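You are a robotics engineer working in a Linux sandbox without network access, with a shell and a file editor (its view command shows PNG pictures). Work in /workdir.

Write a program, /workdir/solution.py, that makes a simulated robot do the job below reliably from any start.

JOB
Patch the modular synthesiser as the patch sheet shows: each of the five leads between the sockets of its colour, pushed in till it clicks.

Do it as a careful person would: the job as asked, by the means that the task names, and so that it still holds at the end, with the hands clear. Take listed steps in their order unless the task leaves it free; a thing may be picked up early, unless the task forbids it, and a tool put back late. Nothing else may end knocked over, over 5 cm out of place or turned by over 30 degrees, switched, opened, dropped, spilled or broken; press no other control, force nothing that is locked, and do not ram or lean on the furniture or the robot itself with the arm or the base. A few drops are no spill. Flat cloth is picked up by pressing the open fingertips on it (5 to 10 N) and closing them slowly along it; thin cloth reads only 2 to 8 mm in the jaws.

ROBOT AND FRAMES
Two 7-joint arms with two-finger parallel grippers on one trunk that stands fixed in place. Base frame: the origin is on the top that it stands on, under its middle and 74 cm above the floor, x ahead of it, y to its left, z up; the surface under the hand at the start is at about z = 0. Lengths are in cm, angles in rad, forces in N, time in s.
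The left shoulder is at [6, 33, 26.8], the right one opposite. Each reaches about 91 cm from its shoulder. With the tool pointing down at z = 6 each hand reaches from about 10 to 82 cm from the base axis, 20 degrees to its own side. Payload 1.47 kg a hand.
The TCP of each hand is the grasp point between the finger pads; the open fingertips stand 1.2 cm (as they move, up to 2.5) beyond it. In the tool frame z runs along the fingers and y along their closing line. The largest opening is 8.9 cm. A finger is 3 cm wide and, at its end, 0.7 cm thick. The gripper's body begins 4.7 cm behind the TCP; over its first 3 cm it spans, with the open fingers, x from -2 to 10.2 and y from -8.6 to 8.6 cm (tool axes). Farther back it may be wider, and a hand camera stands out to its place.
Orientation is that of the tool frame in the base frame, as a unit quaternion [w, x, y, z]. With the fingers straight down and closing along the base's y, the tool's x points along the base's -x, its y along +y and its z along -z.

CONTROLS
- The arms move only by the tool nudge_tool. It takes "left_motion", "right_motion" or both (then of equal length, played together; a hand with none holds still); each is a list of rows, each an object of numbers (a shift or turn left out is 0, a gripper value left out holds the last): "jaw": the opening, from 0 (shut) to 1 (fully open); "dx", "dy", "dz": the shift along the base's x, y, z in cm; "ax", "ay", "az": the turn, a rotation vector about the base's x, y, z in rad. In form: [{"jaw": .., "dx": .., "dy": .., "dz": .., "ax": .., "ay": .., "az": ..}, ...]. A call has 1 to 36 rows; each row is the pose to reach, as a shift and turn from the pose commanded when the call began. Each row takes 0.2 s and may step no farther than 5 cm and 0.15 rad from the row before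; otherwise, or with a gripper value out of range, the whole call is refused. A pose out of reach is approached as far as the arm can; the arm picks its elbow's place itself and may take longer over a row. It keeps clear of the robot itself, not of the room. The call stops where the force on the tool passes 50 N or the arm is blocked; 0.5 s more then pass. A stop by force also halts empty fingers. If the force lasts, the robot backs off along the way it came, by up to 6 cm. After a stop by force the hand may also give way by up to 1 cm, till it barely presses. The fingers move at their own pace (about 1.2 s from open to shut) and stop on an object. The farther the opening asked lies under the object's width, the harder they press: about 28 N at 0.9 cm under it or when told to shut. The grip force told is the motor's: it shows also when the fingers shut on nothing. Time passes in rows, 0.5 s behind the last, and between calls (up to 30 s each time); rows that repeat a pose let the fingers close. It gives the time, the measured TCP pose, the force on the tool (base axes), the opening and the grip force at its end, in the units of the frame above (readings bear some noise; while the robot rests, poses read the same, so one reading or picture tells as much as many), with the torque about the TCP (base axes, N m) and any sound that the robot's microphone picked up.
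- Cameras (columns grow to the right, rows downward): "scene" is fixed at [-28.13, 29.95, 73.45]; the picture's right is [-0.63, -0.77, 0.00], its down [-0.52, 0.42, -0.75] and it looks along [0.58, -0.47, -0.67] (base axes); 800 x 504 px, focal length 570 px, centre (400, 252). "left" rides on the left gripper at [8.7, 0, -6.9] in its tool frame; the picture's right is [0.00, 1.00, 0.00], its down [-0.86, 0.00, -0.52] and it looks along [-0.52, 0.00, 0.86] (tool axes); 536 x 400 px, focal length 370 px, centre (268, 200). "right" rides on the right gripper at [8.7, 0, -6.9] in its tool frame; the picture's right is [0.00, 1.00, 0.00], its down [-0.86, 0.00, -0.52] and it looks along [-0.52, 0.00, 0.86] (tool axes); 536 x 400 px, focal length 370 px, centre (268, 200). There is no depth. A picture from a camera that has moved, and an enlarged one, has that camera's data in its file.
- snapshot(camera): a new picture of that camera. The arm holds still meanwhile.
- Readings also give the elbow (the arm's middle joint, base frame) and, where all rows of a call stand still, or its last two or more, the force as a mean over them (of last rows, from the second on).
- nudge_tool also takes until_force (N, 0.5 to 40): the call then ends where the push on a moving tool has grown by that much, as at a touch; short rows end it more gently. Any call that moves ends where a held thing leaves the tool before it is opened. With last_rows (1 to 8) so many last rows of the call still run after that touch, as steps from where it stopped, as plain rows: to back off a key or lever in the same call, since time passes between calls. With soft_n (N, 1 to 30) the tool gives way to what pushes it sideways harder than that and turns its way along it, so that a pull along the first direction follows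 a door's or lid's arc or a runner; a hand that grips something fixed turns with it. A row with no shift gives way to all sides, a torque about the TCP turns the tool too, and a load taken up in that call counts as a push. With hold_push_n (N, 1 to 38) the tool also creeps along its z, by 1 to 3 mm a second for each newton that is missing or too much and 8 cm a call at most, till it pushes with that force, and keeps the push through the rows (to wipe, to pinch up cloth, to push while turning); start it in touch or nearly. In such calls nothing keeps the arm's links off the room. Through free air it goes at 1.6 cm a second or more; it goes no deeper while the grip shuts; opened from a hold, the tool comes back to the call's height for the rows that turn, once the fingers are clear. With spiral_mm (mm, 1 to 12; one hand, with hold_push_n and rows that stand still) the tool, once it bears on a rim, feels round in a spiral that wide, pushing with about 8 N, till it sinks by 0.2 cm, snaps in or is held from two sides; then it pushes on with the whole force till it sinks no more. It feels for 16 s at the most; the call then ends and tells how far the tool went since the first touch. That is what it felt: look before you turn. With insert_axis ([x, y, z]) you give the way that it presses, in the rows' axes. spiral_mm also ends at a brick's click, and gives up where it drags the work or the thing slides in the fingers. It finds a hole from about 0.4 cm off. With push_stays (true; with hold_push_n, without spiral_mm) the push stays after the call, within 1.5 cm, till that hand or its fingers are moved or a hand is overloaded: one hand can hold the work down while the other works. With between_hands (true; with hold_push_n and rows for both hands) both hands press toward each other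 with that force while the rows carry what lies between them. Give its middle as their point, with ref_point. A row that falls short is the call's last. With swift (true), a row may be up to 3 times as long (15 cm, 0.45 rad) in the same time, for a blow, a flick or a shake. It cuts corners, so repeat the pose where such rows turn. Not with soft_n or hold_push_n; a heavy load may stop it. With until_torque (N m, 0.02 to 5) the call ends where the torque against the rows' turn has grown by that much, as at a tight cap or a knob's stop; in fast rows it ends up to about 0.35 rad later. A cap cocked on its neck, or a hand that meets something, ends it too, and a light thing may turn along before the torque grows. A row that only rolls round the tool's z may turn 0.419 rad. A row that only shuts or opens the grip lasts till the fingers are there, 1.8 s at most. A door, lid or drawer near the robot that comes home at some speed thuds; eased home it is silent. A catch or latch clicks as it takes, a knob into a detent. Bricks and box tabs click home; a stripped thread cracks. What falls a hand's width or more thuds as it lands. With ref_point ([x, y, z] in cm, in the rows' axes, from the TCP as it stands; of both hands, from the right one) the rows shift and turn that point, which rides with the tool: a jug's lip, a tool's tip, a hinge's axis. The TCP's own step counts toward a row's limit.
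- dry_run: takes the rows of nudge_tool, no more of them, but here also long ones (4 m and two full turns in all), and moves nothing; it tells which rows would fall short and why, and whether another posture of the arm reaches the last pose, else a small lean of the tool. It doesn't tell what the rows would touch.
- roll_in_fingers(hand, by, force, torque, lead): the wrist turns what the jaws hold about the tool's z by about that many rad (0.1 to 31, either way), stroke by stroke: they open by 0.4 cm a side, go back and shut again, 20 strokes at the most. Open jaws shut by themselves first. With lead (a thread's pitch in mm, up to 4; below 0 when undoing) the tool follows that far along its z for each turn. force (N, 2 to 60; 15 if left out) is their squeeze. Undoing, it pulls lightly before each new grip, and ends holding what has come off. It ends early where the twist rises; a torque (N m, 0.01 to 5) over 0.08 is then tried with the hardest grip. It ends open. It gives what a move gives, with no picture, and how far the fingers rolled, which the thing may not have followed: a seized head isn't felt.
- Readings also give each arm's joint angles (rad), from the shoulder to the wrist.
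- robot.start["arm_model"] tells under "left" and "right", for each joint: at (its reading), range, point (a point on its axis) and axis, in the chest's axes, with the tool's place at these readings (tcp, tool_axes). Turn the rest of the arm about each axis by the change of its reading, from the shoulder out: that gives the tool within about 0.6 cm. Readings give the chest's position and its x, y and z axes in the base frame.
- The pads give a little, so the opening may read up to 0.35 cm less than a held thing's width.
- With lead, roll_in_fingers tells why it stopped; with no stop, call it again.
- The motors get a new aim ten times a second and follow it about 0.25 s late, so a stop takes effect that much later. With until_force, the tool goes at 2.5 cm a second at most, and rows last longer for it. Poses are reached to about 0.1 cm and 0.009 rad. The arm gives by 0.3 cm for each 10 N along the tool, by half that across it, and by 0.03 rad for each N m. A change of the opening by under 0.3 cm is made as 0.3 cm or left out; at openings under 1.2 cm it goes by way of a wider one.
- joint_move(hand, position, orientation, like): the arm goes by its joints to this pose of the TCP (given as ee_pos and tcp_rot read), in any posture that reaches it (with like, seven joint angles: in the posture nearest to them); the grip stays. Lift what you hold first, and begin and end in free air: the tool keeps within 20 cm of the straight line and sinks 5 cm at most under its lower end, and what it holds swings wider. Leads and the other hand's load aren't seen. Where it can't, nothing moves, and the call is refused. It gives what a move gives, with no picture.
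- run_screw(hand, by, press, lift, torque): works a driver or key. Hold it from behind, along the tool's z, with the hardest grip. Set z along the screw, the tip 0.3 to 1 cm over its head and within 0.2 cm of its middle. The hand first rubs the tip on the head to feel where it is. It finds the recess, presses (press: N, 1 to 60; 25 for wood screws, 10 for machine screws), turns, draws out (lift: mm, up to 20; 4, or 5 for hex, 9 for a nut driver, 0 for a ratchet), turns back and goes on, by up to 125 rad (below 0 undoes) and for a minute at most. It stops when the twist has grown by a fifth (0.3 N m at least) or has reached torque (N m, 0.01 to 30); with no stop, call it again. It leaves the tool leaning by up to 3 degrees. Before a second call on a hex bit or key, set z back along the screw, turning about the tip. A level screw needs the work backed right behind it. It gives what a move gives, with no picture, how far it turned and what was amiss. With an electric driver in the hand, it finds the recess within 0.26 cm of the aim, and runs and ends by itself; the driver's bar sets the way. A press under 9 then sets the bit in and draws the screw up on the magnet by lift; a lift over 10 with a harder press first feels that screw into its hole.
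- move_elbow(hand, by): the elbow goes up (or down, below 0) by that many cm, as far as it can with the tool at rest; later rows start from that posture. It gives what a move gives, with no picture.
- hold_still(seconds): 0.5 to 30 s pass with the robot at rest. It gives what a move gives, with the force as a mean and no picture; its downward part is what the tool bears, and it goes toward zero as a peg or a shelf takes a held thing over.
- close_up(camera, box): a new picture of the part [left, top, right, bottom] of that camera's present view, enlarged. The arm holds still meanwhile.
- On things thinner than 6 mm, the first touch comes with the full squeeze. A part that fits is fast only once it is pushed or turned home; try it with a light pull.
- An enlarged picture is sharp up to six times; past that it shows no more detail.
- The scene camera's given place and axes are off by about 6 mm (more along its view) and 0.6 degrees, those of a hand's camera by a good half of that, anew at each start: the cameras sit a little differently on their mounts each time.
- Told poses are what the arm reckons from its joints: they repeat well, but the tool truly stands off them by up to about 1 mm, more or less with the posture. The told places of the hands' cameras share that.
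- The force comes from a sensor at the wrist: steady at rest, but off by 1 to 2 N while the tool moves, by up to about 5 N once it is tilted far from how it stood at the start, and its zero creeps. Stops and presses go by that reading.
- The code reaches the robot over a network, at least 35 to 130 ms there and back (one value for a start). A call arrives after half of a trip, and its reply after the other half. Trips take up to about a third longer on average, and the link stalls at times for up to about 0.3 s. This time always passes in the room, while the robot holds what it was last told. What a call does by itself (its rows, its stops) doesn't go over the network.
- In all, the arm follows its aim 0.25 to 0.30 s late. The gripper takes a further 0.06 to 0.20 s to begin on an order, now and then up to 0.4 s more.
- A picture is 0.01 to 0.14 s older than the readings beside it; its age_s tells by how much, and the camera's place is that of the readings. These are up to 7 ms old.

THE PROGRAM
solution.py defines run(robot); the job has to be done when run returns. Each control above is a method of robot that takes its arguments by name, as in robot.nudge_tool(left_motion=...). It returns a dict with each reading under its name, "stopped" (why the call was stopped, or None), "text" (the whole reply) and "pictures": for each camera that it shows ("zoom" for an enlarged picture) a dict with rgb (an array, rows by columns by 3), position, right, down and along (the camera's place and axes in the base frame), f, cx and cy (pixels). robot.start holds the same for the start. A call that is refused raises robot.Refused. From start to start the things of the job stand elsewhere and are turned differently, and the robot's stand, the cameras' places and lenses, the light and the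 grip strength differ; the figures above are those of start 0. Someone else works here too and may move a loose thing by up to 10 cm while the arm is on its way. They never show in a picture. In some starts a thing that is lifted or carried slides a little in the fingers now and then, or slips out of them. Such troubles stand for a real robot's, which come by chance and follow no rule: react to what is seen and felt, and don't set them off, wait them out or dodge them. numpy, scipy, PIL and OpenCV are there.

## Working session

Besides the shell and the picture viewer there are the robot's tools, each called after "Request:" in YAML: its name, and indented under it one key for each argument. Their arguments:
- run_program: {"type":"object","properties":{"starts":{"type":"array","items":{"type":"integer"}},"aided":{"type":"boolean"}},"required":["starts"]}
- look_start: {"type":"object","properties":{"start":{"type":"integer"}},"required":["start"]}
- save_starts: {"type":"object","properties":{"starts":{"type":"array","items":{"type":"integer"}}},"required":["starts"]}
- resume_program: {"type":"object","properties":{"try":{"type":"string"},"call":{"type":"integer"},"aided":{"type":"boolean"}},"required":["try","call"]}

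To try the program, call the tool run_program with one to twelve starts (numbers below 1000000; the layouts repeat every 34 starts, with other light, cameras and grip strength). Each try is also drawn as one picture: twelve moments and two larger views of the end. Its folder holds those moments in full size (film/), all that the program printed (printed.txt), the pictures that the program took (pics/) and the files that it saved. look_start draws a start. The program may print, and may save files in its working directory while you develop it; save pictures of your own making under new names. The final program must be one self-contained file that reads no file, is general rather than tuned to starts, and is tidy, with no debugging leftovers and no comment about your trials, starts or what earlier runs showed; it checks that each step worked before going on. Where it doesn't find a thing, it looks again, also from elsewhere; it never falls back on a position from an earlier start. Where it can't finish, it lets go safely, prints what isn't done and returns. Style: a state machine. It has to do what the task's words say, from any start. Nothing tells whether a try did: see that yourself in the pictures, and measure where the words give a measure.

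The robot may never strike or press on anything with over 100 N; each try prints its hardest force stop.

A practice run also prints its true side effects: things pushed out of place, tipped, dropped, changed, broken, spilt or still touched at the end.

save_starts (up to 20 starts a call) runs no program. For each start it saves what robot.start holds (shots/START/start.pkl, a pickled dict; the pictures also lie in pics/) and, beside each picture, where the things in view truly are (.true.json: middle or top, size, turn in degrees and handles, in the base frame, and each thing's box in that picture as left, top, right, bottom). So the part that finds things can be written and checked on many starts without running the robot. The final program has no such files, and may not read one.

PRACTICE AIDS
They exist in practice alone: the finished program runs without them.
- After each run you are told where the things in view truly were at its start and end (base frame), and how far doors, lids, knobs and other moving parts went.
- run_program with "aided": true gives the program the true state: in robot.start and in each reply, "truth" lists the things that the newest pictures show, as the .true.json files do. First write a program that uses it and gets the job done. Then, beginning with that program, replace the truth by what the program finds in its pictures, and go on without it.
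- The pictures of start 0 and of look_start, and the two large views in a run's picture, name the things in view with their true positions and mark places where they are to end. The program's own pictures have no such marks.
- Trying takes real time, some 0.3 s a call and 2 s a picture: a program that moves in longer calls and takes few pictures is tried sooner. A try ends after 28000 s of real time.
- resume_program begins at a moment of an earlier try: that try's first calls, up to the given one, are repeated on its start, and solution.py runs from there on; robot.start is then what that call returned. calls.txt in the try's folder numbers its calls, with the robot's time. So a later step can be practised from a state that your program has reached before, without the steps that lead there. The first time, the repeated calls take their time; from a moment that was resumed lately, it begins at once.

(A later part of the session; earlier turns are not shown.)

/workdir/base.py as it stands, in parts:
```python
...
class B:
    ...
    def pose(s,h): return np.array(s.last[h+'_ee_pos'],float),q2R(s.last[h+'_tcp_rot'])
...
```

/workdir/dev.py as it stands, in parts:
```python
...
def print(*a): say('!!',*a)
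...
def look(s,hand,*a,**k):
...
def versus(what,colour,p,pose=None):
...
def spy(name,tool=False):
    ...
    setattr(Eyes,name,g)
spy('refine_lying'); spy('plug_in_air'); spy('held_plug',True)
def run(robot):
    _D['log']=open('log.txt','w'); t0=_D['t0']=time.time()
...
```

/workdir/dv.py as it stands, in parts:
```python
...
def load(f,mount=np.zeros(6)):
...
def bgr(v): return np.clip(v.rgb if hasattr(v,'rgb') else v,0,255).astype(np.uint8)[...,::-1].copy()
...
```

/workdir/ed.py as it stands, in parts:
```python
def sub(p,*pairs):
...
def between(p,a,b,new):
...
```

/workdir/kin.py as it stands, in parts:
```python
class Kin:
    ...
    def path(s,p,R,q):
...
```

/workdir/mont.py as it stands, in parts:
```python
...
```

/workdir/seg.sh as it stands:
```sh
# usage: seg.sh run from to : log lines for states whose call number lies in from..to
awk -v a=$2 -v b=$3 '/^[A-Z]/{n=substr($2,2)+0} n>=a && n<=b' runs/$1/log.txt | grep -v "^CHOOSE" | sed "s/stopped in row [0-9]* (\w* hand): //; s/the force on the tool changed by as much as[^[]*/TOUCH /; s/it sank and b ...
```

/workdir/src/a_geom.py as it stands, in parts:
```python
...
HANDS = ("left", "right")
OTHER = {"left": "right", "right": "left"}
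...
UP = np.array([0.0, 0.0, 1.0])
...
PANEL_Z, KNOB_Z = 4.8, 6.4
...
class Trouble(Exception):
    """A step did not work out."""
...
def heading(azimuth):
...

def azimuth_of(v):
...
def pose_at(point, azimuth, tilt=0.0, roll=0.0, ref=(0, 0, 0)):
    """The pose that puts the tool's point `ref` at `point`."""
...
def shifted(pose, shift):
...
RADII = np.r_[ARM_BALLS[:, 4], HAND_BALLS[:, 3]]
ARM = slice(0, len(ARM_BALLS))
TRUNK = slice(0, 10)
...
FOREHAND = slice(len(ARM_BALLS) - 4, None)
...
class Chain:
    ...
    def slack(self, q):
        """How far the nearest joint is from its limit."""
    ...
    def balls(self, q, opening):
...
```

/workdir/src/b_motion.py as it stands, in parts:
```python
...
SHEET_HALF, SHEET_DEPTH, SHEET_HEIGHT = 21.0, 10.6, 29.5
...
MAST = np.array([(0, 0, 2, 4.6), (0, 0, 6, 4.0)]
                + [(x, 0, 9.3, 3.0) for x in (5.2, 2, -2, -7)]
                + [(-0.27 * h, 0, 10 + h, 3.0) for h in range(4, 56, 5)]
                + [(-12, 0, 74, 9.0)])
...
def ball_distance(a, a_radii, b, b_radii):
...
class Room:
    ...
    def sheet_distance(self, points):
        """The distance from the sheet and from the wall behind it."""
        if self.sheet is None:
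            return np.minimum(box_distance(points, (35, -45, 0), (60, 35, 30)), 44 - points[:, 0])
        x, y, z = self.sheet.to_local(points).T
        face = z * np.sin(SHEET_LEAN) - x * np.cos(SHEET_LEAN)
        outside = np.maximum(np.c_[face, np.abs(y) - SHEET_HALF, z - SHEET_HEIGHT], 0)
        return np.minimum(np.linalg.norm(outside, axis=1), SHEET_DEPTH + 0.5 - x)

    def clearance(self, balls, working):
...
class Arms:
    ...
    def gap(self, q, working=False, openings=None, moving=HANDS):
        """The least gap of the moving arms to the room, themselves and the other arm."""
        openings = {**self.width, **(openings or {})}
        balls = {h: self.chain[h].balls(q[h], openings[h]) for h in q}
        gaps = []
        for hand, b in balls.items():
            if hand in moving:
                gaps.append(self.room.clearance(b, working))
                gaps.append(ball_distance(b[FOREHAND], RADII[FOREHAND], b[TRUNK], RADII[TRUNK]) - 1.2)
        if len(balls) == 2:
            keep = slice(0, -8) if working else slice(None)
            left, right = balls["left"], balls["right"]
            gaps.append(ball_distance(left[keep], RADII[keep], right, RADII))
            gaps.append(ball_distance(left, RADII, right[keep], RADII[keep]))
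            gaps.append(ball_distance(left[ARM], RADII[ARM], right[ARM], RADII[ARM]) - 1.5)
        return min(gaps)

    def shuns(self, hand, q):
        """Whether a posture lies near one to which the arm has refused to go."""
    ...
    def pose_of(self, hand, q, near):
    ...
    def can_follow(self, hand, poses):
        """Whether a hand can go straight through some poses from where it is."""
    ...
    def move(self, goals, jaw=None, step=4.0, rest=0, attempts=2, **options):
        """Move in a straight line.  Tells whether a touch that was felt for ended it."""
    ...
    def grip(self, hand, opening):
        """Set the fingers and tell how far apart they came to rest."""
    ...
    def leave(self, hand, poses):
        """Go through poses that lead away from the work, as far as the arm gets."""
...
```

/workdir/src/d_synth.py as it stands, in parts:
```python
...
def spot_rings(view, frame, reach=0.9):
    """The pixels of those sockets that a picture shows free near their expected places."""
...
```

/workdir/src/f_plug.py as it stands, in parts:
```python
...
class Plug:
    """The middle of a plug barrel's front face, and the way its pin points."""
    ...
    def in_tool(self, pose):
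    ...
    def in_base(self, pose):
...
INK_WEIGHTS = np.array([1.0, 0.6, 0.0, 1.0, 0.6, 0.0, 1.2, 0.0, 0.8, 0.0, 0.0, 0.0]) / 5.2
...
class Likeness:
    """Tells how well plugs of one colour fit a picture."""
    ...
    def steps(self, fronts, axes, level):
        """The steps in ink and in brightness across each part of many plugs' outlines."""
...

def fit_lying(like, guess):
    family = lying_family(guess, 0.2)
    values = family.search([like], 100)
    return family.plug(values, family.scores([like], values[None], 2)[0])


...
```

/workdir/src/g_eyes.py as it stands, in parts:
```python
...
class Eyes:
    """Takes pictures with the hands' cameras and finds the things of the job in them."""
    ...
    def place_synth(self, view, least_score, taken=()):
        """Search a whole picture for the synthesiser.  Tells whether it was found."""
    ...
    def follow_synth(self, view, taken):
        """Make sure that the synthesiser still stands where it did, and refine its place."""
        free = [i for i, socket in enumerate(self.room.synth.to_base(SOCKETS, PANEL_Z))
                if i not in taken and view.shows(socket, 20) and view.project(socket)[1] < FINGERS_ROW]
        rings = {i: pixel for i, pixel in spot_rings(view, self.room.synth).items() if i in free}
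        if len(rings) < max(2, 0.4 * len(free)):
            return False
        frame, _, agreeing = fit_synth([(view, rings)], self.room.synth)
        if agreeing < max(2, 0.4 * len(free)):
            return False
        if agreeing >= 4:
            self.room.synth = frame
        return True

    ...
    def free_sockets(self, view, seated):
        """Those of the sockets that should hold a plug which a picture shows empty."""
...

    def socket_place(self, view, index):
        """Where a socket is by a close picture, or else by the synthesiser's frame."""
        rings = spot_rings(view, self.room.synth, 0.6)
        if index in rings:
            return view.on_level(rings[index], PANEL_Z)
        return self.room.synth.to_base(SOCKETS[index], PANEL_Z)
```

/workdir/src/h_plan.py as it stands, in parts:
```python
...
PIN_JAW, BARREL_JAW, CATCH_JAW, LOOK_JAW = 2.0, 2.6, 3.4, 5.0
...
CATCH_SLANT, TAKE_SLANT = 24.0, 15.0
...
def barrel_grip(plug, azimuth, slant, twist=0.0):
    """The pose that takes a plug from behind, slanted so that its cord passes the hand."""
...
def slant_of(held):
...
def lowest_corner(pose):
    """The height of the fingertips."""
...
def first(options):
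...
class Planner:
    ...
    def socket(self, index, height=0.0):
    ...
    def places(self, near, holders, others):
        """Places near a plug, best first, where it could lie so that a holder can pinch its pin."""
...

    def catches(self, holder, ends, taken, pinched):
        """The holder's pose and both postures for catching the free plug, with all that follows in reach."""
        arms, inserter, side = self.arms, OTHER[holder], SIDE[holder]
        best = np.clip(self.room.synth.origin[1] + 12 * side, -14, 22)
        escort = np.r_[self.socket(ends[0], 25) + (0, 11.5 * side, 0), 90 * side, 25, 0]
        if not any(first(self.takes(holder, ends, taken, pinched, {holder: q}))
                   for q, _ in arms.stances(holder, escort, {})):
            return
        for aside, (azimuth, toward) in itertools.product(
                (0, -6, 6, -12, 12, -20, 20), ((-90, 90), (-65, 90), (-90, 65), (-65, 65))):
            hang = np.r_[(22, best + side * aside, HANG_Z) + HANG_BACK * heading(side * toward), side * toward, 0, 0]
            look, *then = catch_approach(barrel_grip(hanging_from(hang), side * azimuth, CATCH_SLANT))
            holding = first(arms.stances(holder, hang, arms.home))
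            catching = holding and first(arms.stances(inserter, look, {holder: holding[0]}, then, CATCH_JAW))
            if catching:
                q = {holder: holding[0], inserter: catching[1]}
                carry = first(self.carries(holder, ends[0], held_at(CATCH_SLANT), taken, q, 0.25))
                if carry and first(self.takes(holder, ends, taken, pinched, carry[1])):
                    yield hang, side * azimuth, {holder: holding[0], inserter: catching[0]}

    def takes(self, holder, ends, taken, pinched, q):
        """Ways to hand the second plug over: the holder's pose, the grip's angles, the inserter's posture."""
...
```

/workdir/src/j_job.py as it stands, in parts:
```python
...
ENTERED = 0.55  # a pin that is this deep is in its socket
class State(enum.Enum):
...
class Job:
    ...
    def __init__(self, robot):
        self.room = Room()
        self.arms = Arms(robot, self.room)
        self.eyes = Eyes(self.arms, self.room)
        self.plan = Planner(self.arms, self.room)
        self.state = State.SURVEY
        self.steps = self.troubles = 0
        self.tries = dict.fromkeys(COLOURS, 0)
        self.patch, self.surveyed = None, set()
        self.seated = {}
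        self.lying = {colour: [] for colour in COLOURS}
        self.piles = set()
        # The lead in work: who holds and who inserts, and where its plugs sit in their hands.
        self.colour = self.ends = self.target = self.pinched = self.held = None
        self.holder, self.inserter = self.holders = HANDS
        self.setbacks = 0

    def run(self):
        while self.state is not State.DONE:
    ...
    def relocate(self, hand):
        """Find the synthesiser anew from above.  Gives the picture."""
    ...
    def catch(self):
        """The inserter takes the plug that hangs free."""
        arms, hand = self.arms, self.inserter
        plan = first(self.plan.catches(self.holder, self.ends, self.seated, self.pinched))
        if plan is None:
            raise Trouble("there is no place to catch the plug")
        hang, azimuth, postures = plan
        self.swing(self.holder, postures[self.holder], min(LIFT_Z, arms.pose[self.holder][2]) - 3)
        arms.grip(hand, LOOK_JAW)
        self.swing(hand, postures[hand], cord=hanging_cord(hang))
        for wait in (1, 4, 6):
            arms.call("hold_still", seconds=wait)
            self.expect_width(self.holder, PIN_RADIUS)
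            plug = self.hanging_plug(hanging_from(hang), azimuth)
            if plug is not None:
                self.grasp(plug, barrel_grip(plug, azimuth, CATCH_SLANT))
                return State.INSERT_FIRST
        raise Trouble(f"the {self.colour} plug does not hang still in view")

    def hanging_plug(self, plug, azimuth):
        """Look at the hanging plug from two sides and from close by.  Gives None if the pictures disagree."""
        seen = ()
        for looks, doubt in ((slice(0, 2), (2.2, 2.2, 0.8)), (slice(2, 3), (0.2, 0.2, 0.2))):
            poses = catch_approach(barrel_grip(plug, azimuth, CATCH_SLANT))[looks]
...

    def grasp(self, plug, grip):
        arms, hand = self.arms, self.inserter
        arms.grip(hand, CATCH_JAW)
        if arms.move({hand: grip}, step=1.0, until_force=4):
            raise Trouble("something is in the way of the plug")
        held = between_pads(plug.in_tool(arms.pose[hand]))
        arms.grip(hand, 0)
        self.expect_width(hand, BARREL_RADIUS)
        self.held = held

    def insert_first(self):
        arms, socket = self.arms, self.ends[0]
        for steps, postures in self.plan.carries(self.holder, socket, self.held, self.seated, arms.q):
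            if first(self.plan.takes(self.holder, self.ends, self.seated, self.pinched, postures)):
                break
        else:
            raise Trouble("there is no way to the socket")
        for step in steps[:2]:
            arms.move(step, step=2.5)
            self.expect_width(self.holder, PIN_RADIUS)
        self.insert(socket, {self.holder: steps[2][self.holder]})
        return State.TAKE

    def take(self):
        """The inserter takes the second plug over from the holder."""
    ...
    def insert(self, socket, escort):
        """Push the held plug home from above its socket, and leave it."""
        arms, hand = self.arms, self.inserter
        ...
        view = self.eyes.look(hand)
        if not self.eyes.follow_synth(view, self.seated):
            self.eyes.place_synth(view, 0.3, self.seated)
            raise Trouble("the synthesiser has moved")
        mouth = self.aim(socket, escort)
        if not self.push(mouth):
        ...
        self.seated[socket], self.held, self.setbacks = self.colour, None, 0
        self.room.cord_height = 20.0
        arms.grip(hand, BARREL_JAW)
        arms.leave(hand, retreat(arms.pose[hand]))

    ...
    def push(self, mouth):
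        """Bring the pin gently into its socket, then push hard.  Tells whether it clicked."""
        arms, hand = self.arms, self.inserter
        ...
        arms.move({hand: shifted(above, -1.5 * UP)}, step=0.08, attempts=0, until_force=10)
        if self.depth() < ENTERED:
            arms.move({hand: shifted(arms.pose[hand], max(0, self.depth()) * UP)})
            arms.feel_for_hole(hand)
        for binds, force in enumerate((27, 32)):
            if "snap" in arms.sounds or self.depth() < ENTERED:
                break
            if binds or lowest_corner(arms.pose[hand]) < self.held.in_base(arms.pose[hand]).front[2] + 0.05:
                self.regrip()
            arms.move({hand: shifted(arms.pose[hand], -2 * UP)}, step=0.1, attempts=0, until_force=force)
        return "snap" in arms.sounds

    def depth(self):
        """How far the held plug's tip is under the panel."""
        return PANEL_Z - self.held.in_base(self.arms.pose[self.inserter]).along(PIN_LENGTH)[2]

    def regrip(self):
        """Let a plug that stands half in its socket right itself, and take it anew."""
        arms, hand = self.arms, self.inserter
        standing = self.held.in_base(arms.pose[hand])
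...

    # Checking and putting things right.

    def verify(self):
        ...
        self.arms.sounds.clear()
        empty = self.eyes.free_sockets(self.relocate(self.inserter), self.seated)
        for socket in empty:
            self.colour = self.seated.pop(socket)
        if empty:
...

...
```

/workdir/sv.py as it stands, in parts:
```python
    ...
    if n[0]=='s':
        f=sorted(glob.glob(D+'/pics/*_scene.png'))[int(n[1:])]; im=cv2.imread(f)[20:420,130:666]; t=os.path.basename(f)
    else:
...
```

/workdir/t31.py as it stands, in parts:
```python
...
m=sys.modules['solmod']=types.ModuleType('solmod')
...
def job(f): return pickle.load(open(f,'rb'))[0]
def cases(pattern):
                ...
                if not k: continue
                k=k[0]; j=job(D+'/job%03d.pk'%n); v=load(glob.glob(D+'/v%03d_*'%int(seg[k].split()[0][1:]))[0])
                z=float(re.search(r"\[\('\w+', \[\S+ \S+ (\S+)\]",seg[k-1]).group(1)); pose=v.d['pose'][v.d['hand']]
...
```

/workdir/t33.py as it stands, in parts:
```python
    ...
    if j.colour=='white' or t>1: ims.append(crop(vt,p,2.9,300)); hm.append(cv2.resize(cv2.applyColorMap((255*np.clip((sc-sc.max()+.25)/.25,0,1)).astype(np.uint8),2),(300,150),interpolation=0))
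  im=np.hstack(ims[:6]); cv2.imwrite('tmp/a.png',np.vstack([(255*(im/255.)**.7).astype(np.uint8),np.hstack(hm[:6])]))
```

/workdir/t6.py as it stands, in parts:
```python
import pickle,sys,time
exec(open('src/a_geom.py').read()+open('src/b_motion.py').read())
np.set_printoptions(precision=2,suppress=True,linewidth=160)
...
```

```bash
cd /workdir && bash seg.sh 025_start9 325 343; cat > sc.py <<'E'
# usage: sc.py run:call ... -> montage of the scene pictures taken at (or just after) those calls, or views 'run:vN'
from dv import *
ims=[]
for a in sys.argv[1:]:
    r,n=a.split(':'); D=glob.glob('runs/%s_start%s'%tuple(r.split('s')))[0]
    if n[0]=='v':
        f=glob.glob(D+'/v%03d_*'%int(n[1:]))[0]; im=cv2.resize(bgr(load(f)),(536,400))
    else:
        fs=sorted(glob.glob(D+'/pics/*_scene.png')); f=min(fs,key=lambda f:abs(int(os.path.basename(f).split('_')[0])-int(n))); im=cv2.imread(f)[20:420,130:666]
    im=(255*(im/255.)**.75).astype(np.uint8); im=cv2.resize(im,(480,358),interpolation=cv2.INTER_AREA); cv2.putText(im,r+' '+os.path.basename(f),(4,16),0,.5,(255,0,255)); ims.append(im)
ims+=[ims[0]*0]*(-len(ims)%3 if len(ims)>3 else 0)
cv2.imwrite('tmp/a.png',np.vstack([np.hstack(ims[i:i+3]) for i in range(0,len(ims),3)]))
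E
ls runs/025_start9/pics | tail -5; ls runs/025_start9/pics | wc -l; sed -n '340,352p' runs/025_start9/calls.txt
```

```text
INSERT_FIRST #325 t=595 green right 
   #330 TOUCH 'left', [18.53, -4.07, 9.49], [0.7, -0.1, 0.1], 1.23)] d-0.11
   #332 held_plug 0.81 [-0.1  -0.02  3.64] [0.42 0.   0.91] err [-0.09  0.03  0.06] tilt 1/3
   #334 TOUCH 'left', [19.83, -4.53, 8.68], [0.6, 2.6, 2.8], 1.23)] d0.76
   #335 TOUCH 'left', [19.82, -4.63, 8.61], [1.7, -2.3, -0.2], 1.16)] d0.82
   #339 TOUCH ['heard: snap'] [('left', [19.82, -5.61, 7.73], [0.0, 0.4, 0.0], 1.16)] d1.51
TAKE #343 t=629 green right 
   #345  ['heard: pop'] [] 
   #350 plug_in_air 0.84 [ 19.81 -16.15  23.68] [ 0.01 -0.88 -0.48] err [ 0.   -0.06 -0.28] tilt 61/55
   #353 TOUCH 'left', [19.78, -12.91, 26.52], [1.4, 1.7, 0.0], 3.41)] 
!! TAKE: something is in the way of the plug
476_scene.png
482_left.json
482_left.png
489_scene.json
489_scene.png
196
340 625.2 s nudge_tool
341 626.6 s nudge_tool
342 629.2 s nudge_tool
343 629.3 s snapshot
344 630.9 s nudge_tool
345 635.7 s joint_move
346 637.3 s nudge_tool
347 638.5 s nudge_tool
348 638.6 s close_up
349 639.8 s nudge_tool
350 639.8 s close_up
351 640.9 s nudge_tool
352 642.5 s nudge_tool
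```

```bash
cd /workdir && python - <<'E'
import cv2,glob,os,numpy as np
fs=sorted(glob.glob('runs/025_start9/pics/*_scene.png')); print([os.path.basename(f)[:3] for f in fs])
E
cat > t36.py <<'E'
from t31 import *
j=job('runs/025_start9/job343.pk'); A=j.arms; h=j.inserter
print(A.pose, A.q[h], j.plan.socket(j.ends[0]))
offer,angles,posture=first(j.plan.takes(j.holder,j.ends,j.seated,j.pinched,A.q)); print(offer,angles,posture)
for s in np.linspace(0,1,7): print(A.pose_of(h,A.q[h]+(posture-A.q[h])*s,0))
E
python t36.py
```

```text
['000', '076', '100', '121', '139', '163', '178', '194', '209', '226', '241', '256', '272', '287', '303', '318', '336', '349', '365', '384', '395', '400', '413', '426', '434', '447', '455', '468', '476', '489']
{'left': array([19.83, -3.11, 25.7 , 89.72, 15.69,  0.28]), 'right': array([  19.85,  -17.46,   33.33, -450.32,   -0.32,    0.16])} [ 1.2  -0.49 -0.04  2.5   0.11  0.88  2.67] [19.86 -5.94  4.8 ]
[ 19.86 -18.47  24.82 -90.    30.     0.  ] (-90, 15.0, 0) [ 1.09 -0.58  0.    2.58  0.69  0.54 -0.98]
[19.89 -3.12 25.74 89.88 15.79  0.37]
[19.73 -4.24 26.67 57.54 18.39  9.8 ]
[19.85 -5.23 27.72 25.91 14.11 21.81]
[20.24 -6.07 28.86 -2.07  1.96 30.67]
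[ 20.88  -6.72  30.03 -26.87 -15.36  32.41]
[ 21.75  -7.15  31.2  -53.66 -33.28  23.74]
[ 22.84  -7.35  32.34 -89.97 -44.38  -0.01]
```

```bash
cd /workdir && cat > t37.py <<'E'
from t31 import *
import ast
seen=0
for D in sorted(glob.glob('runs/025*')):
    j=None
    for l in open(D+'/log.txt'):
        if 'was refused' in l and "{'like'" in l:
            j=j or job(sorted(glob.glob(D+'/job*.pk'))[2]); A=j.arms
            like,q=[ast.literal_eval(x) for x in re.findall(r'\{.*?\}',l)]; like=np.array(like['like']); q={h:np.array(v) for h,v in q.items()}
            h=min(HANDS,key=lambda h:np.abs(q[h]-like)[:6].max()+ (np.abs(q[h]-A.home[h]).max()<.05)*.3)
            b=A.chain[h].balls(like,5); o=A.chain[OTHER[h]].balls(q[OTHER[h]],5)
            d=np.linalg.norm(b[:,None]-o[None],axis=-1)-RADII[:,None]-RADII; m=np.linalg.norm(b[:,None]-MAST[:,:3],axis=-1)-RADII[:,None]-MAST[:,3]
            print(D[9:],l.split()[0],l.split('refused:')[1][:14],h[0],q[h][[0,1,3]],like,A.pose_of(h,like,0).round(),'other %.0f mast %.0f'%(d.min(),m.min()))
E
python t37.py | head -24 | cut -c1-200
```

```text
start0 #38  it found no w l [ 1.26 -0.47  2.07] [ 1.39 -0.14  0.    2.15 -0.46  0.73  0.89] [ 20. -18.  30. -45. -31.  -0.] other 3 mast 12
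start0 #39  it found no w l [ 1.26 -0.47  2.07] [ 0.65 -0.19  0.7   2.16 -0.27  0.69  0.75] [ 20. -18.  30. -45. -31.  -1.] other 3 mast 11
start0 #40  it found no w l [ 1.26 -0.47  2.07] [ 2.14 -0.18 -0.7   2.13 -0.62  0.79  1.  ] [ 20. -18.  30. -45. -31.   0.] other 3 mast 13
start1 #423  it found no w r [ 1.37 -0.28  2.  ] [ 1.39  0.23  0.    2.    0.    0.91 -2.11] [  15.   17.   15. -159.    0.    0.] other 5 mast 12
start1 #445  it found no w r [ 0.01 -0.34  1.83] [ 0.74  0.3   0.7   1.99 -0.24  0.93 -1.94] [  15.   18.   15. -159.    0.    0.] other 5 mast 12
start1 #465  it found no w r [ 1.09 -0.34  1.78] [ 2.04  0.3  -0.7   1.99  0.24  0.93 -2.28] [  15.   18.   15. -160.    0.    0.] other 5 mast 10
start1 #486  it found no w r [ 1.36 -0.29  1.99] [ 1.39  0.22  0.    2.01  0.    0.91 -1.96] [  15.   17.   15. -168.    0.    0.] other 5 mast 13
start14 #132  it found no w r [1.29 0.01 1.55] [ 1.31  0.81  0.    1.1  -0.    1.24 -2.53] [  23.   32.   14. -140.   -0.   -0.] other 3 mast 10
start14 #153  it found no w r [0.98 0.05 1.57] [ 0.93  0.92  0.7   1.07 -0.56  1.32 -2.28] [  24.   32.   15. -140.    0.    0.] other 3 mast 17
start14 #173  it found no w r [ 0.94 -0.03  1.6 ] [ 1.34  0.66  0.    1.34 -0.    1.14 -2.49] [  21.   29.   15. -141.    0.    0.] other 2 mast 11
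start16 #233  it found no w r [ 1.39 -0.23  1.94] [ 1.41  0.27  0.    1.94  0.17  0.95 -1.74] [ 12.  19.  15. 175.  -8.  -0.] other 3 mast 13
start16 #269  it found no w r [ 1.22 -0.1   1.75] [ 0.77  0.34  0.7   1.94 -0.1   0.94 -1.55] [ 12.  19.  15. 175.  -8.   0.] other 3 mast 14
start16 #429  it found no w r [ 0.32 -0.22  1.63] [ 0.12 -0.92 -0.    1.94  0.05  1.8  -0.11] [ 26. -29.  52.  14. -19.  -0.] other 41 mast 19
start5 #144  it found no w r [1.28 0.02 1.49] [ 1.28  0.86  0.    0.99  0.09  1.4  -2.44] [  23.   30.   15. -148.   -8.   -0.] other 2 mast 11
start5 #167  it found no w r [0.98 0.08 1.52] [ 0.94  0.96  0.7   0.97 -0.45  1.45 -2.21] [  23.   31.   15. -148.   -8.    1.] other 2 mast 17
start5 #190  it found no w r [ 0.87 -0.04  1.76] [ 1.33  0.71  0.    1.23  0.08  1.31 -2.56] [  19.   28.   15. -139.   -8.    0.] other 2 mast 11
```

```bash
cd /workdir && sed -i "s/'other %.0f mast %.0f'%(d.min(),m.min()))/'other %.1f'%d.min(),np.unravel_index(d.argmin(),d.shape)[0],np.unravel_index(d.argmin(),d.shape)[1],np.sort(d.min(0))[:4],np.argsort(d.min(0))[:4],q[OTHER[h]][:4])/; s/,l.split('refused:')\[1\]\[:14\],h\[0\],q\[h\]\[\[0,1,3\]\],like,/,h[0],/" t37.py && python t37.py | awk 'NR%2==1' | cut -c1-170; bash seg.sh 025_start0 312 312 200; bash seg.sh 025_start16 358 358; bash seg.sh 025_start19 267 273; bash seg.sh 025_start22 415 415;  bash seg.sh 025_start8 60 78 170
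```

```text
start0 #38 l [ 20. -18.  30. -45. -31.  -0.] other 2.9 27 6 [2.92 4.19 7.33 7.73] [ 6  5  7 10] [-0.7  -0.71 -0.02  2.15]
start0 #40 l [ 20. -18.  30. -45. -31.   0.] other 2.6 27 6 [2.65 4.08 7.01 7.52] [ 6  5  7 10] [-0.7  -0.71 -0.02  2.15]
start1 #445 r [  15.   18.   15. -159.    0.    0.] other 4.7 27 4 [4.69 6.07 7.5  8.97] [4 3 2 8] [-0.7  -0.7  -0.02  2.14]
start1 #486 r [  15.   17.   15. -168.    0.    0.] other 5.2 27 4 [5.17 6.7  8.12 9.15] [4 3 2 8] [-0.7  -0.7  -0.02  2.14]
start14 #153 r [  24.   32.   15. -140.    0.    0.] other 2.5 26 4 [2.54 5.77 8.3  9.37] [ 4  3  2 27] [-0.71 -0.71 -0.01  2.15]
start16 #233 r [ 12.  19.  15. 175.  -8.  -0.] other 3.2 27 4 [3.17 4.39 6.04 7.62] [4 3 2 1] [-0.71 -0.71 -0.01  2.15]
start16 #429 r [ 26. -29.  52.  14. -19.  -0.] other 41.3 6 11 [41.34 41.79 43.01 45.58] [11  9  8  7] [-0.7  -0.71 -0.02  2.15]
start5 #167 r [  23.   31.   15. -148.   -8.    1.] other 1.5 26 4 [1.52 5.68 8.49 8.79] [ 4  3  2 27] [-0.7  -0.7  -0.02  2.14]
PICK #312 t=563 blue right (0, 0)
   #320 refine_lying 0.89 [22.06 19.45  0.59] [-0.79  0.61 -0.01] err [ 0.07 -0.   -0.  ] tilt 90/90
   #322 refine_lying 1.04 [22.04 19.44  0.61] [-0.79  0.61 -0.01] err [ 0.05 -0.02  0.03] tilt 89/90
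!! PICK: the right hand fell short
PICK #358 t=649 blue right (-9, 0)
   #368 refine_lying 0.91 [21.86 31.93  0.59] [-0.89  0.45 -0.  ] err [ 0.06  0.02 -0.  ] tilt 90/90
   #370 refine_lying 0.97 [21.85 31.95  0.65] [-0.89  0.46 -0.01] err [0.05 0.04 0.06] tilt 89/90
!! PICK: the right hand fell short
INSERT_SECOND #267 t=509 yellow left 
!! INSERT_SECOND: the right hand fell short
RECOVER #270 t=512 yellow left 
INSERT_SECOND #273 t=515 yellow left 
!! INSERT_SECOND: the right hand fell short
INSERT_SECOND #415 t=782 green right 
!! INSERT_SECOND: the left hand fell short
PICK #61 t=113 red right (0, 0)
   #64 refine_lying 0.94 [ 24.81 -47.63   0.59] [-0.9  -0.45 -0.01] err [ 0.11 -0.03 -0.  ] tilt 90/90
   #66 refine_lying 1.05 [ 24.78 -47.55   0.6 ] [-0.9  -0.44 -0.02] err [0.09 0.04 0.02] tilt 89/90
CATCH #73 t=147 red right 
   #77 stopped (left hand): LIMIT at 50 N (the re [] [] 
!! CATCH: stopped (left hand): LIMIT at 50 N (the readings are from after the stop); the commanded pose is now the measured one
RECOVER #78 t=154 red right 
   #82 LIMIT at 53  'left', [39.52, 32.45, 43.49], [-1.9, -0.6, -0.2], 4.68)] 
!! RECOVER: LIMIT at 53 N (the readings are from after the stop); the commanded pose is now the measured one
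```

```bash
cd /workdir && cat > t38.py <<'E'
from t31 import *
def rep(f,h):
    j=job(f); A=j.arms; b=A.chain[h].balls(A.q[h],A.width[h]); o=A.chain[OTHER[h]].balls(A.q[OTHER[h]],A.width[OTHER[h]])
    d=np.linalg.norm(b[:,None]-o[None],axis=-1)-RADII[:,None]-RADII; m=np.linalg.norm(b[10:,None]-MAST[:,:3],axis=-1)-RADII[10:,None]-MAST[:,3]
    s=np.linalg.norm(b[FOREHAND,None]-b[TRUNK],axis=-1)-RADII[FOREHAND,None]-RADII[TRUNK]
    w=j.room.sheet_distance(b)-RADII
    print(f[9:],A.pose[h].round(),'other %.1f'%d.min(),[int(x) for x in np.unravel_index(d.argmin(),d.shape)],'mast %.1f self %.1f slack %.2f'%(m.min(),s.min(),A.chain[h].slack(A.q[h])),'wall %.1f'%w.min(),w.argmin(),b[w.argmin()],j.room.sheet.origin[:2],'%.0f'%j.room.sheet.yaw)
def after(r,n): return min((f for f in glob.glob('runs/025_start%d/job*.pk'%r) if int(f[-6:-3])>n))
rep(after(19,267),'right'); rep(after(22,415),'left'); rep(after(0,312),'right'); rep(after(16,358),'right'); rep(after(16,410),'right'); rep(after(8,73),'left'); rep(after(8,79),'left')
E
python t38.py; python sc.py 025s8:88 025s5:v330 025s10:v310; bash seg.sh 025_start5 313 313;  bash seg.sh 025_start10 293 293; ls runs/025_start5/v3[23]*
```

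```text
start19/job270.pk [ 21.  19.  23. 132. -12.  -0.] other 5.3 [26, 4] mast 18.6 self 28.5 slack 1.29 wall 17.3 27 [24.47 20.67 27.11] [37.25  7.5 ] 2
start22/job418.pk [ 19. -17.  25. 243. -21. -26.] other 1.2 [26, 6] mast 11.1 self 23.7 slack 0.75 wall 22.5 28 [ 21.78 -15.58  29.87] [38.65 -8.8 ] 1
start0/job331.pk [ 21.  20.   4. 142.   0.  -0.] other 3.2 [26, 2] mast 13.1 self 28.7 slack 1.27 wall 22.8 17 [21.03 12.6  28.32] [ 39.2 -20.3] 0
start16/job374.pk [  20.   33.    6. -936.   -0.   -0.] other 1.6 [26, 2] mast 20.3 self 31.1 slack 0.55 wall 13.6 12 [26.02 -2.83 32.5 ] [37.95 -0.4 ] -1
start16/job422.pk [  20.   33.    6. -936.   -0.    0.] other 1.5 [26, 2] mast 20.8 self 31.1 slack 0.57 wall 13.8 12 [26.02 -2.93 32.88] [37.95 -0.4 ] -1
start8/job078.pk [ 39.  31.  37. 421.  -1.   9.] other 44.9 [17, 24] mast 21.1 self 24.4 slack 0.95 wall 2.0 26 [42.46 39.06 44.58] [34.85 -8.6 ] -1
start8/job083.pk [ 40.  32.  43. 418.  -4.   9.] other 45.8 [17, 24] mast 21.2 self 27.7 slack 1.16 wall 1.4 26 [43.12 40.2  51.33] [34.85 -8.6 ] -1
CATCH #313 t=548 green right 
   #322 plug_in_air 0.94 [ 25.29 -14.98  22.96] [-0.04  0.17 -0.98] err [-0.08 -0.03  0.04] tilt 10/12
   #324 plug_in_air 0.83 [ 25.29 -14.97  22.95] [-0.04  0.2  -0.98] err [-0.07  0.05  0.33] tilt 12/11
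!! CATCH: the left hand does not hold the green plug
CATCH #293 t=537 yellow right 
   #302 plug_in_air 0.88 [ 17.31 -16.08  23.29] [ 0.11  0.31 -0.94] err [-0.09 -0.16  0.04] tilt 19/21
   #304 plug_in_air 0.68 [ 17.34 -16.01  23.32] [ 0.12  0.35 -0.93] err [0.73 2.48 0.25] tilt 22/24
!! CATCH: the left hand does not hold the yellow plug
runs/025_start5/v320_catch_green.pkl
runs/025_start5/v322_catch_green.pkl
runs/025_start5/v324_catch_green.pklTraceback (most recent call last):
  File "/workdir/sc.py", line 7, in <module>
    f=glob.glob(D+'/v%03d_*'%int(n[1:]))[0]; im=cv2.resize(bgr(load(f)),(536,400))
      ~~~~~~~~~~~~~~~~~~~~~~~~~~~~~~~~~~^^^
IndexError: list index out of range
```

```bash
cd /workdir && python sc.py 025s5:v320 025s5:v324 025s5:372 025s10:v300 025s10:v304 025s10:352; grep -h -A1 "^CATCH" runs/025*/log.txt | grep plug_in_air | awk '{print $NF}' | cut -d/ -f2 | sort -n | uniq -c | awk '{printf "%s°x%s ",$2,$1}'
```

```text
none°x4 2°x1 3°x5 4°x17 5°x11 8°x2 12°x3 20°x2 21°x1 
```

View /workdir/tmp/a.png

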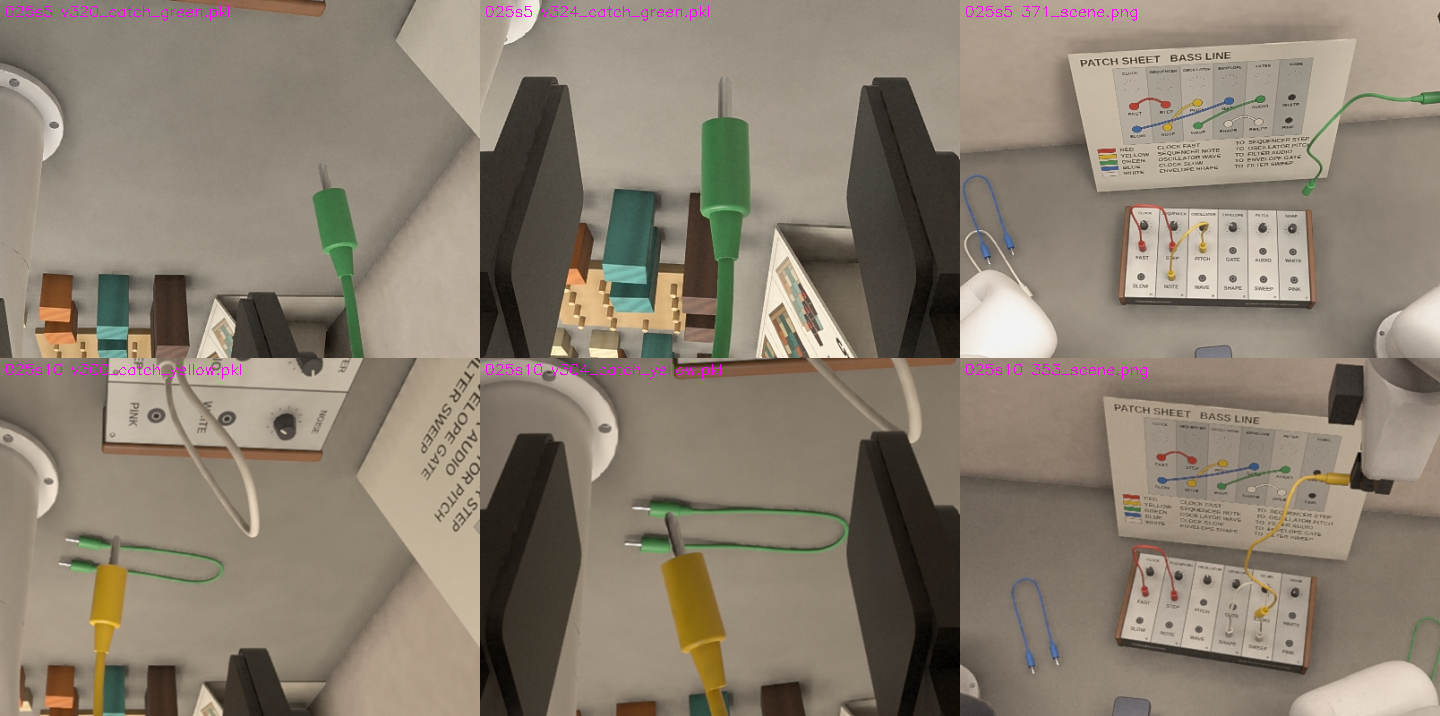

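```bash
cd /workdir && cat > t39.py <<'E'
from dv import *
for r in sys.argv[1:]:
    D=glob.glob('runs/%s_start%s'%tuple(r.split('s')))[0]; H={}
    for f in sorted(glob.glob(D+'/v*.pkl')):
        d=pickle.load(open(f,'rb'))
        for t in d['truth'] or []:
            c=np.array(t['centre'])
            if t['name'].endswith('mini plug') and 5<c[2]<7.2 and t['tilt']<25:
                k=next((k for k in H if k[0]==t['name'][0] and np.hypot(k[1]-c[0],k[2]-c[1])<2),(t['name'][0],round(c[0]),round(c[1])))
                e='%.1f/%d'%(c[2],t['tilt']); h=H.setdefault(k,[])
                if not h or h[-1][1][:3]!=e[:3]: h.append((os.path.basename(f)[1:4],e))
    for k,h in H.items():
        if any(e[1][:3]!='5.7' for e in h): print(r,k,' '.join('%s:%s'%e for e in h))
E
python t39.py 025s14 025s5 025s0 025s22 025s21 025s1; bash seg.sh 025_start14 225 275 | grep -v "plug_in_air" | tail -12
```

```text
025s14 ('r', 25, 3) 098:5.8/1
025s14 ('y', 26, -7) 243:5.9/0
025s14 ('y', 21, -3) 274:6.4/5
025s14 ('b', 27, -12) 394:5.9/0
025s5 ('r', 26, 10) 113:6.0/1
025s0 ('r', 22, -8) 114:5.8/1
025s0 ('y', 18, -14) 218:5.9/2
025s22 ('r', 23, 2) 099:5.7/1 113:5.8/1
025s22 ('g', 19, -8) 404:5.8/1
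025s21 ('r', 28, 2) 100:5.8/1
TAKE #238 t=430 yellow left 
INSERT_SECOND #254 t=455 yellow left 
   #259 TOUCH 'right', [18.65, -2.82, 9.15], [0.1, -0.2, 0.6], 1.17)] d0.02
   #261 held_plug 0.74 [ 0.2 -0.   3. ] [0.25 0.   0.97] err [-0.09 -0.05  0.01] tilt 0/0
   #263 TOUCH 'right', [20.19, -2.68, 8.3], [0.6, 0.1, 0.7], 1.17)] d0.85
   #264 TOUCH ['heard: snap'] [('right', [20.18, -2.62, 7.97], [0.2, -1.9, 4.3], 1.17)] d1.18
PICK #268 t=484 green right (0, 0)
   #274 refine_lying 1.00 [ 32.74 -42.62   0.6 ] [-0.94  0.33  0.  ] err [-0.01 -0.01 -0.  ] tilt 90/90
   #276 refine_lying 0.92 [ 32.74 -42.61   0.61] [-0.95  0.32 -0.01] err [-0.01  0.    0.01] tilt 90/90
```

```bash
cd /workdir && cat > e.py <<'E'
from ed import *
sub('src/b_motion.py',('''            gaps.append(ball_distance(left[ARM], RADII[ARM], right[ARM], RADII[ARM]) - 1.5)
''','''            gaps.append(ball_distance(left[ARM], RADII[ARM], right[ARM], RADII[ARM]) - 1.5)
            for a, b in ((left, right), (right, left)):  # the robot keeps this much from its upper arms
                gaps.append(ball_distance(a[FOREHAND], RADII[FOREHAND], b[TRUNK], RADII[TRUNK]) - 5.6)
'''),('''        return np.minimum(np.linalg.norm(outside, axis=1), SHEET_DEPTH + 0.5 - x)
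''','''        behind, aside, _ = (points - self.sheet.origin).T
        return np.minimum(np.linalg.norm(outside, axis=1), SHEET_DEPTH - 0.5 - 0.04 * np.abs(aside) - behind)
'''))
sub('src/g_eyes.py',('''        rings = {i: pixel for i, pixel in spot_rings(view, self.room.synth).items() if i in free}
''','''        if len(free) < 3:
            return True
        rings = {i: pixel for i, pixel in spot_rings(view, self.room.synth).items() if i in free}
'''),('''    def socket_place(self''','''    def standing_plug(self, hand, colour, mouth):
        """The plug that stands in a socket, between a hand's open fingers."""
        view = self.look(hand, mouth + 1.2 * UP, 9.0)
        return fit_standing(Likeness(view, colour, mouth), mouth)

    def socket_place(self'''))
sub('src/f_plug.py',('''def fit_lying(''','''def fit_standing(like, mouth):
    """Fit a plug that stands in a socket, more or less deep."""
    ahead = heading(azimuth_of(like.view.place - mouth))
    heights, leans, asides = np.array(list(itertools.product(
        np.arange(-0.2, 1.2, 0.025), np.arange(-6, 7, 1.5), np.arange(-0.12, 0.13, 0.04)))).T[..., None]
    axes = -UP + np.radians(leans) * ahead
    fronts = mouth - heights * axes + asides * np.cross(UP, ahead)
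    inks, edges = like.steps(fronts, axes, 2)
    scores = edges / (edges + 0.12) @ STANDING_WEIGHTS + (like.colour != "white") * 0.5 * inks @ INK_WEIGHTS
    best = (scores - 0.002 * leans[:, 0] ** 2).argmax()
    return Plug(mouth + heights[best] * UP, -UP, scores[best])


def fit_lying('''),(''' / 6.1
''',''' / 6.1
STANDING_WEIGHTS = np.array([0.3, 0.3, 0.0, 0.3, 0.3, 0.0, 1.0, 0.0, 1.0, 0.0, 0.7, 0.7]) / 4.6
'''))
sub('src/h_plan.py',('''    def catches(self, holder, ends, taken, pinched):
        """The holder's pose and both postures for catching the free plug, with all that follows in reach."""
''','''    def catches(self, holder, ends, taken, pinched, sideways=0):
        """The holder's pose and both postures for catching the free plug, with all that follows in reach.

        The inserter faces the holder, or comes that many degrees from the side.
        """
'''),('''        for aside, (azimuth, toward) in itertools.product(
                (0, -6, 6, -12, 12, -20, 20), ((-90, 90), (-65, 90), (-90, 65), (-65, 65))):
''','''        angles = [(toward - 180 + sideways, toward) for toward in (90, 65, 115, 45, 135)] if sideways \\
            else [(-90, 90), (-65, 90), (-90, 65), (-65, 65)]
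        for aside, (azimuth, toward) in itertools.product((0, -6, 6, -12, 12, -20, 20), angles):
'''))
between('src/j_job.py','        for binds, force in','    def depth(self','''        if self.depth() < ENTERED:
            return False
        for attempt, slack in enumerate((0.15, 0.15, 0.2, 0.3, 0.4)):
            if attempt or not self.firm():
                arms.grip(hand, BARREL_JAW)
                standing = self.eyes.standing_plug(hand, self.colour, mouth)
                if "snap" in arms.sounds and standing.front[2] < PANEL_Z + slack:
                    return True
                self.grasp(standing, barrel_grip(standing, above[3], TAKE_SLANT), BARREL_JAW)
            arms.move({hand: shifted(arms.pose[hand], -2 * UP)}, step=0.1, attempts=0, until_force=28 + 2 * attempt)
        return False

    def firm(self):
        """Whether the held plug can be pushed home as it sits in the fingers."""
        pose = self.arms.pose[self.inserter]
        return slant_of(self.held) < 19 and lowest_corner(pose) > self.held.in_base(pose).front[2] + 0.05

''')
between('src/j_job.py','    def regrip(self','    # Checking and putting','')
sub('src/j_job.py',('''    def grasp(self, plug, grip):
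        arms, hand = self.arms, self.inserter
        arms.grip(hand, CATCH_JAW)
        if arms.move''','''    def grasp(self, plug, grip, jaw=CATCH_JAW):
        """Close the inserter's fingers on a plug's barrel."""
        arms, hand = self.arms, self.inserter
        if abs(arms.width[hand] - jaw) > 0.3:
            arms.grip(hand, jaw)
        if arms.move'''),
('''        self.room.cord_height = 20.0
        arms.grip(hand, BARREL_JAW)
''','''        self.room.cord_height = 20.0
'''),
('''"""Bring the pin gently into its socket, then push hard.  Tells whether it clicked."""''','''"""Bring the pin gently into its socket, push hard, and let go.  Tells whether it clicked home."""'''),
('''        if not self.eyes.follow_synth(view, self.seated):
            self.eyes.place_synth(view, 0.3, self.seated)
            raise Trouble("the synthesiser has moved")
''','''        if not self.eyes.follow_synth(view, self.seated) and self.setbacks % 2 == 0:
            self.eyes.place_synth(view, 0.3, self.seated)
            raise Trouble("the synthesiser has moved")
'''),
('''        plan = first(self.plan.catches(self.holder, self.ends, self.seated, self.pinched))
''','''        # A kinked cord may bulge toward the hand and keep it from the plug: then it comes from another side.
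        plan = first(plan for sideways in np.roll((0, 80, -80), -self.misses)
                     for plan in self.plan.catches(self.holder, self.ends, self.seated, self.pinched, sideways))
'''),
('''            if plug is not None:
                self.grasp(plug, barrel_grip(plug, azimuth, CATCH_SLANT))
                return State.INSERT_FIRST
        raise Trouble(f"the {self.colour} plug does not hang still in view")
''','''            if plug is not None:
                break
        self.misses += 1
        if plug is None:
            raise Trouble(f"the {self.colour} plug does not hang still in view")
        self.grasp(plug, barrel_grip(plug, azimuth, CATCH_SLANT))
        self.misses -= 1
        return State.INSERT_FIRST
'''),
('''        self.setbacks = 0

    def run''','''        self.setbacks = self.misses = 0

    def run'''),('''        self.setbacks = 0
        plugs =''','''        self.setbacks = self.misses = 0
        plugs ='''),
('''        self.insert(socket, {self.holder: steps[2][self.holder]})
''','''        self.insert(socket, {self.holder: steps[2][self.holder]})
        here = arms.pose[self.inserter]
        arms.leave(self.inserter, [shifted(here, 7 * heading(here[3]) + 2 * UP)])
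'''),
('''        self.relocate(self.inserter)
        held, taken''','''        if socket in self.eyes.free_sockets(self.relocate(self.inserter), self.seated):
            del self.seated[socket]
            return State.SEARCH
        held, taken'''))
sub('dev.py',("spy('refine_lying');","spy('refine_lying'); _sp=Eyes.standing_plug\ndef sp(s,hand,colour,mouth):\n    r=_sp(s,hand,colour,mouth); versus('standing',colour,r); return r\nEyes.standing_plug=sp\n"),("\n spy('plug_in_air')","\nspy('plug_in_air')"))
E
python e.py; cat > t40.py <<'E'
from t31 import *
j=job('runs/025_start0/job%03d.pk'%min(int(f[-6:-3]) for f in glob.glob('runs/025_start0/job*.pk') if int(f[-6:-3])>213)); A=j.arms; h=j.holder
print(j.state,h,j.holders,A.pose[h],A.q[h],j.target[0].front,j.target[0].axis,j.target[1],j.room.synth.origin)
held=j.target[0].in_tool(A.pose[h]); here=A.pose[h]
n=0
for spin,laid in j.plan.places(held.in_base(here),j.holders,[]):
    down = pose_at(laid.front, here[3] + spin, *here[4:], ref=held.front)
    st=[shifted(here,3*UP),shifted(down,3*UP),down,shifted(down,12*UP)]
    n+=1
    if n<8: print(spin,laid.front,[A.can_follow(h,st[:k]) for k in (1,2,3,4)])
print(n,A.gap(A.q,True),A.chain[h].slack(A.q[h]))
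E
python t40.py; cat all15.sh; wc -l t15.py
```

```text
State.RECOVER right ['left'] [  12.97  -45.62    3.12 -190.7   -25.06   -0.03] [-0.77 -0.39 -0.    3.08 -0.32  0.85  2.81] [ 12.24 -45.48   0.59] [-0.98  0.21 -0.01] (0, -25) [ 23.73 -20.48   0.  ]
0 3.4429288091249637 0.08404999999999996
export OMP_NUM_THREADS=1 OPENBLAS_NUM_THREADS=1; python t15.py "range(0,34,2)" > tmp/o0 & python t15.py "range(1,34,2)" > tmp/o1; wait; sort -n tmp/o0 tmp/o1
58 t15.py
```

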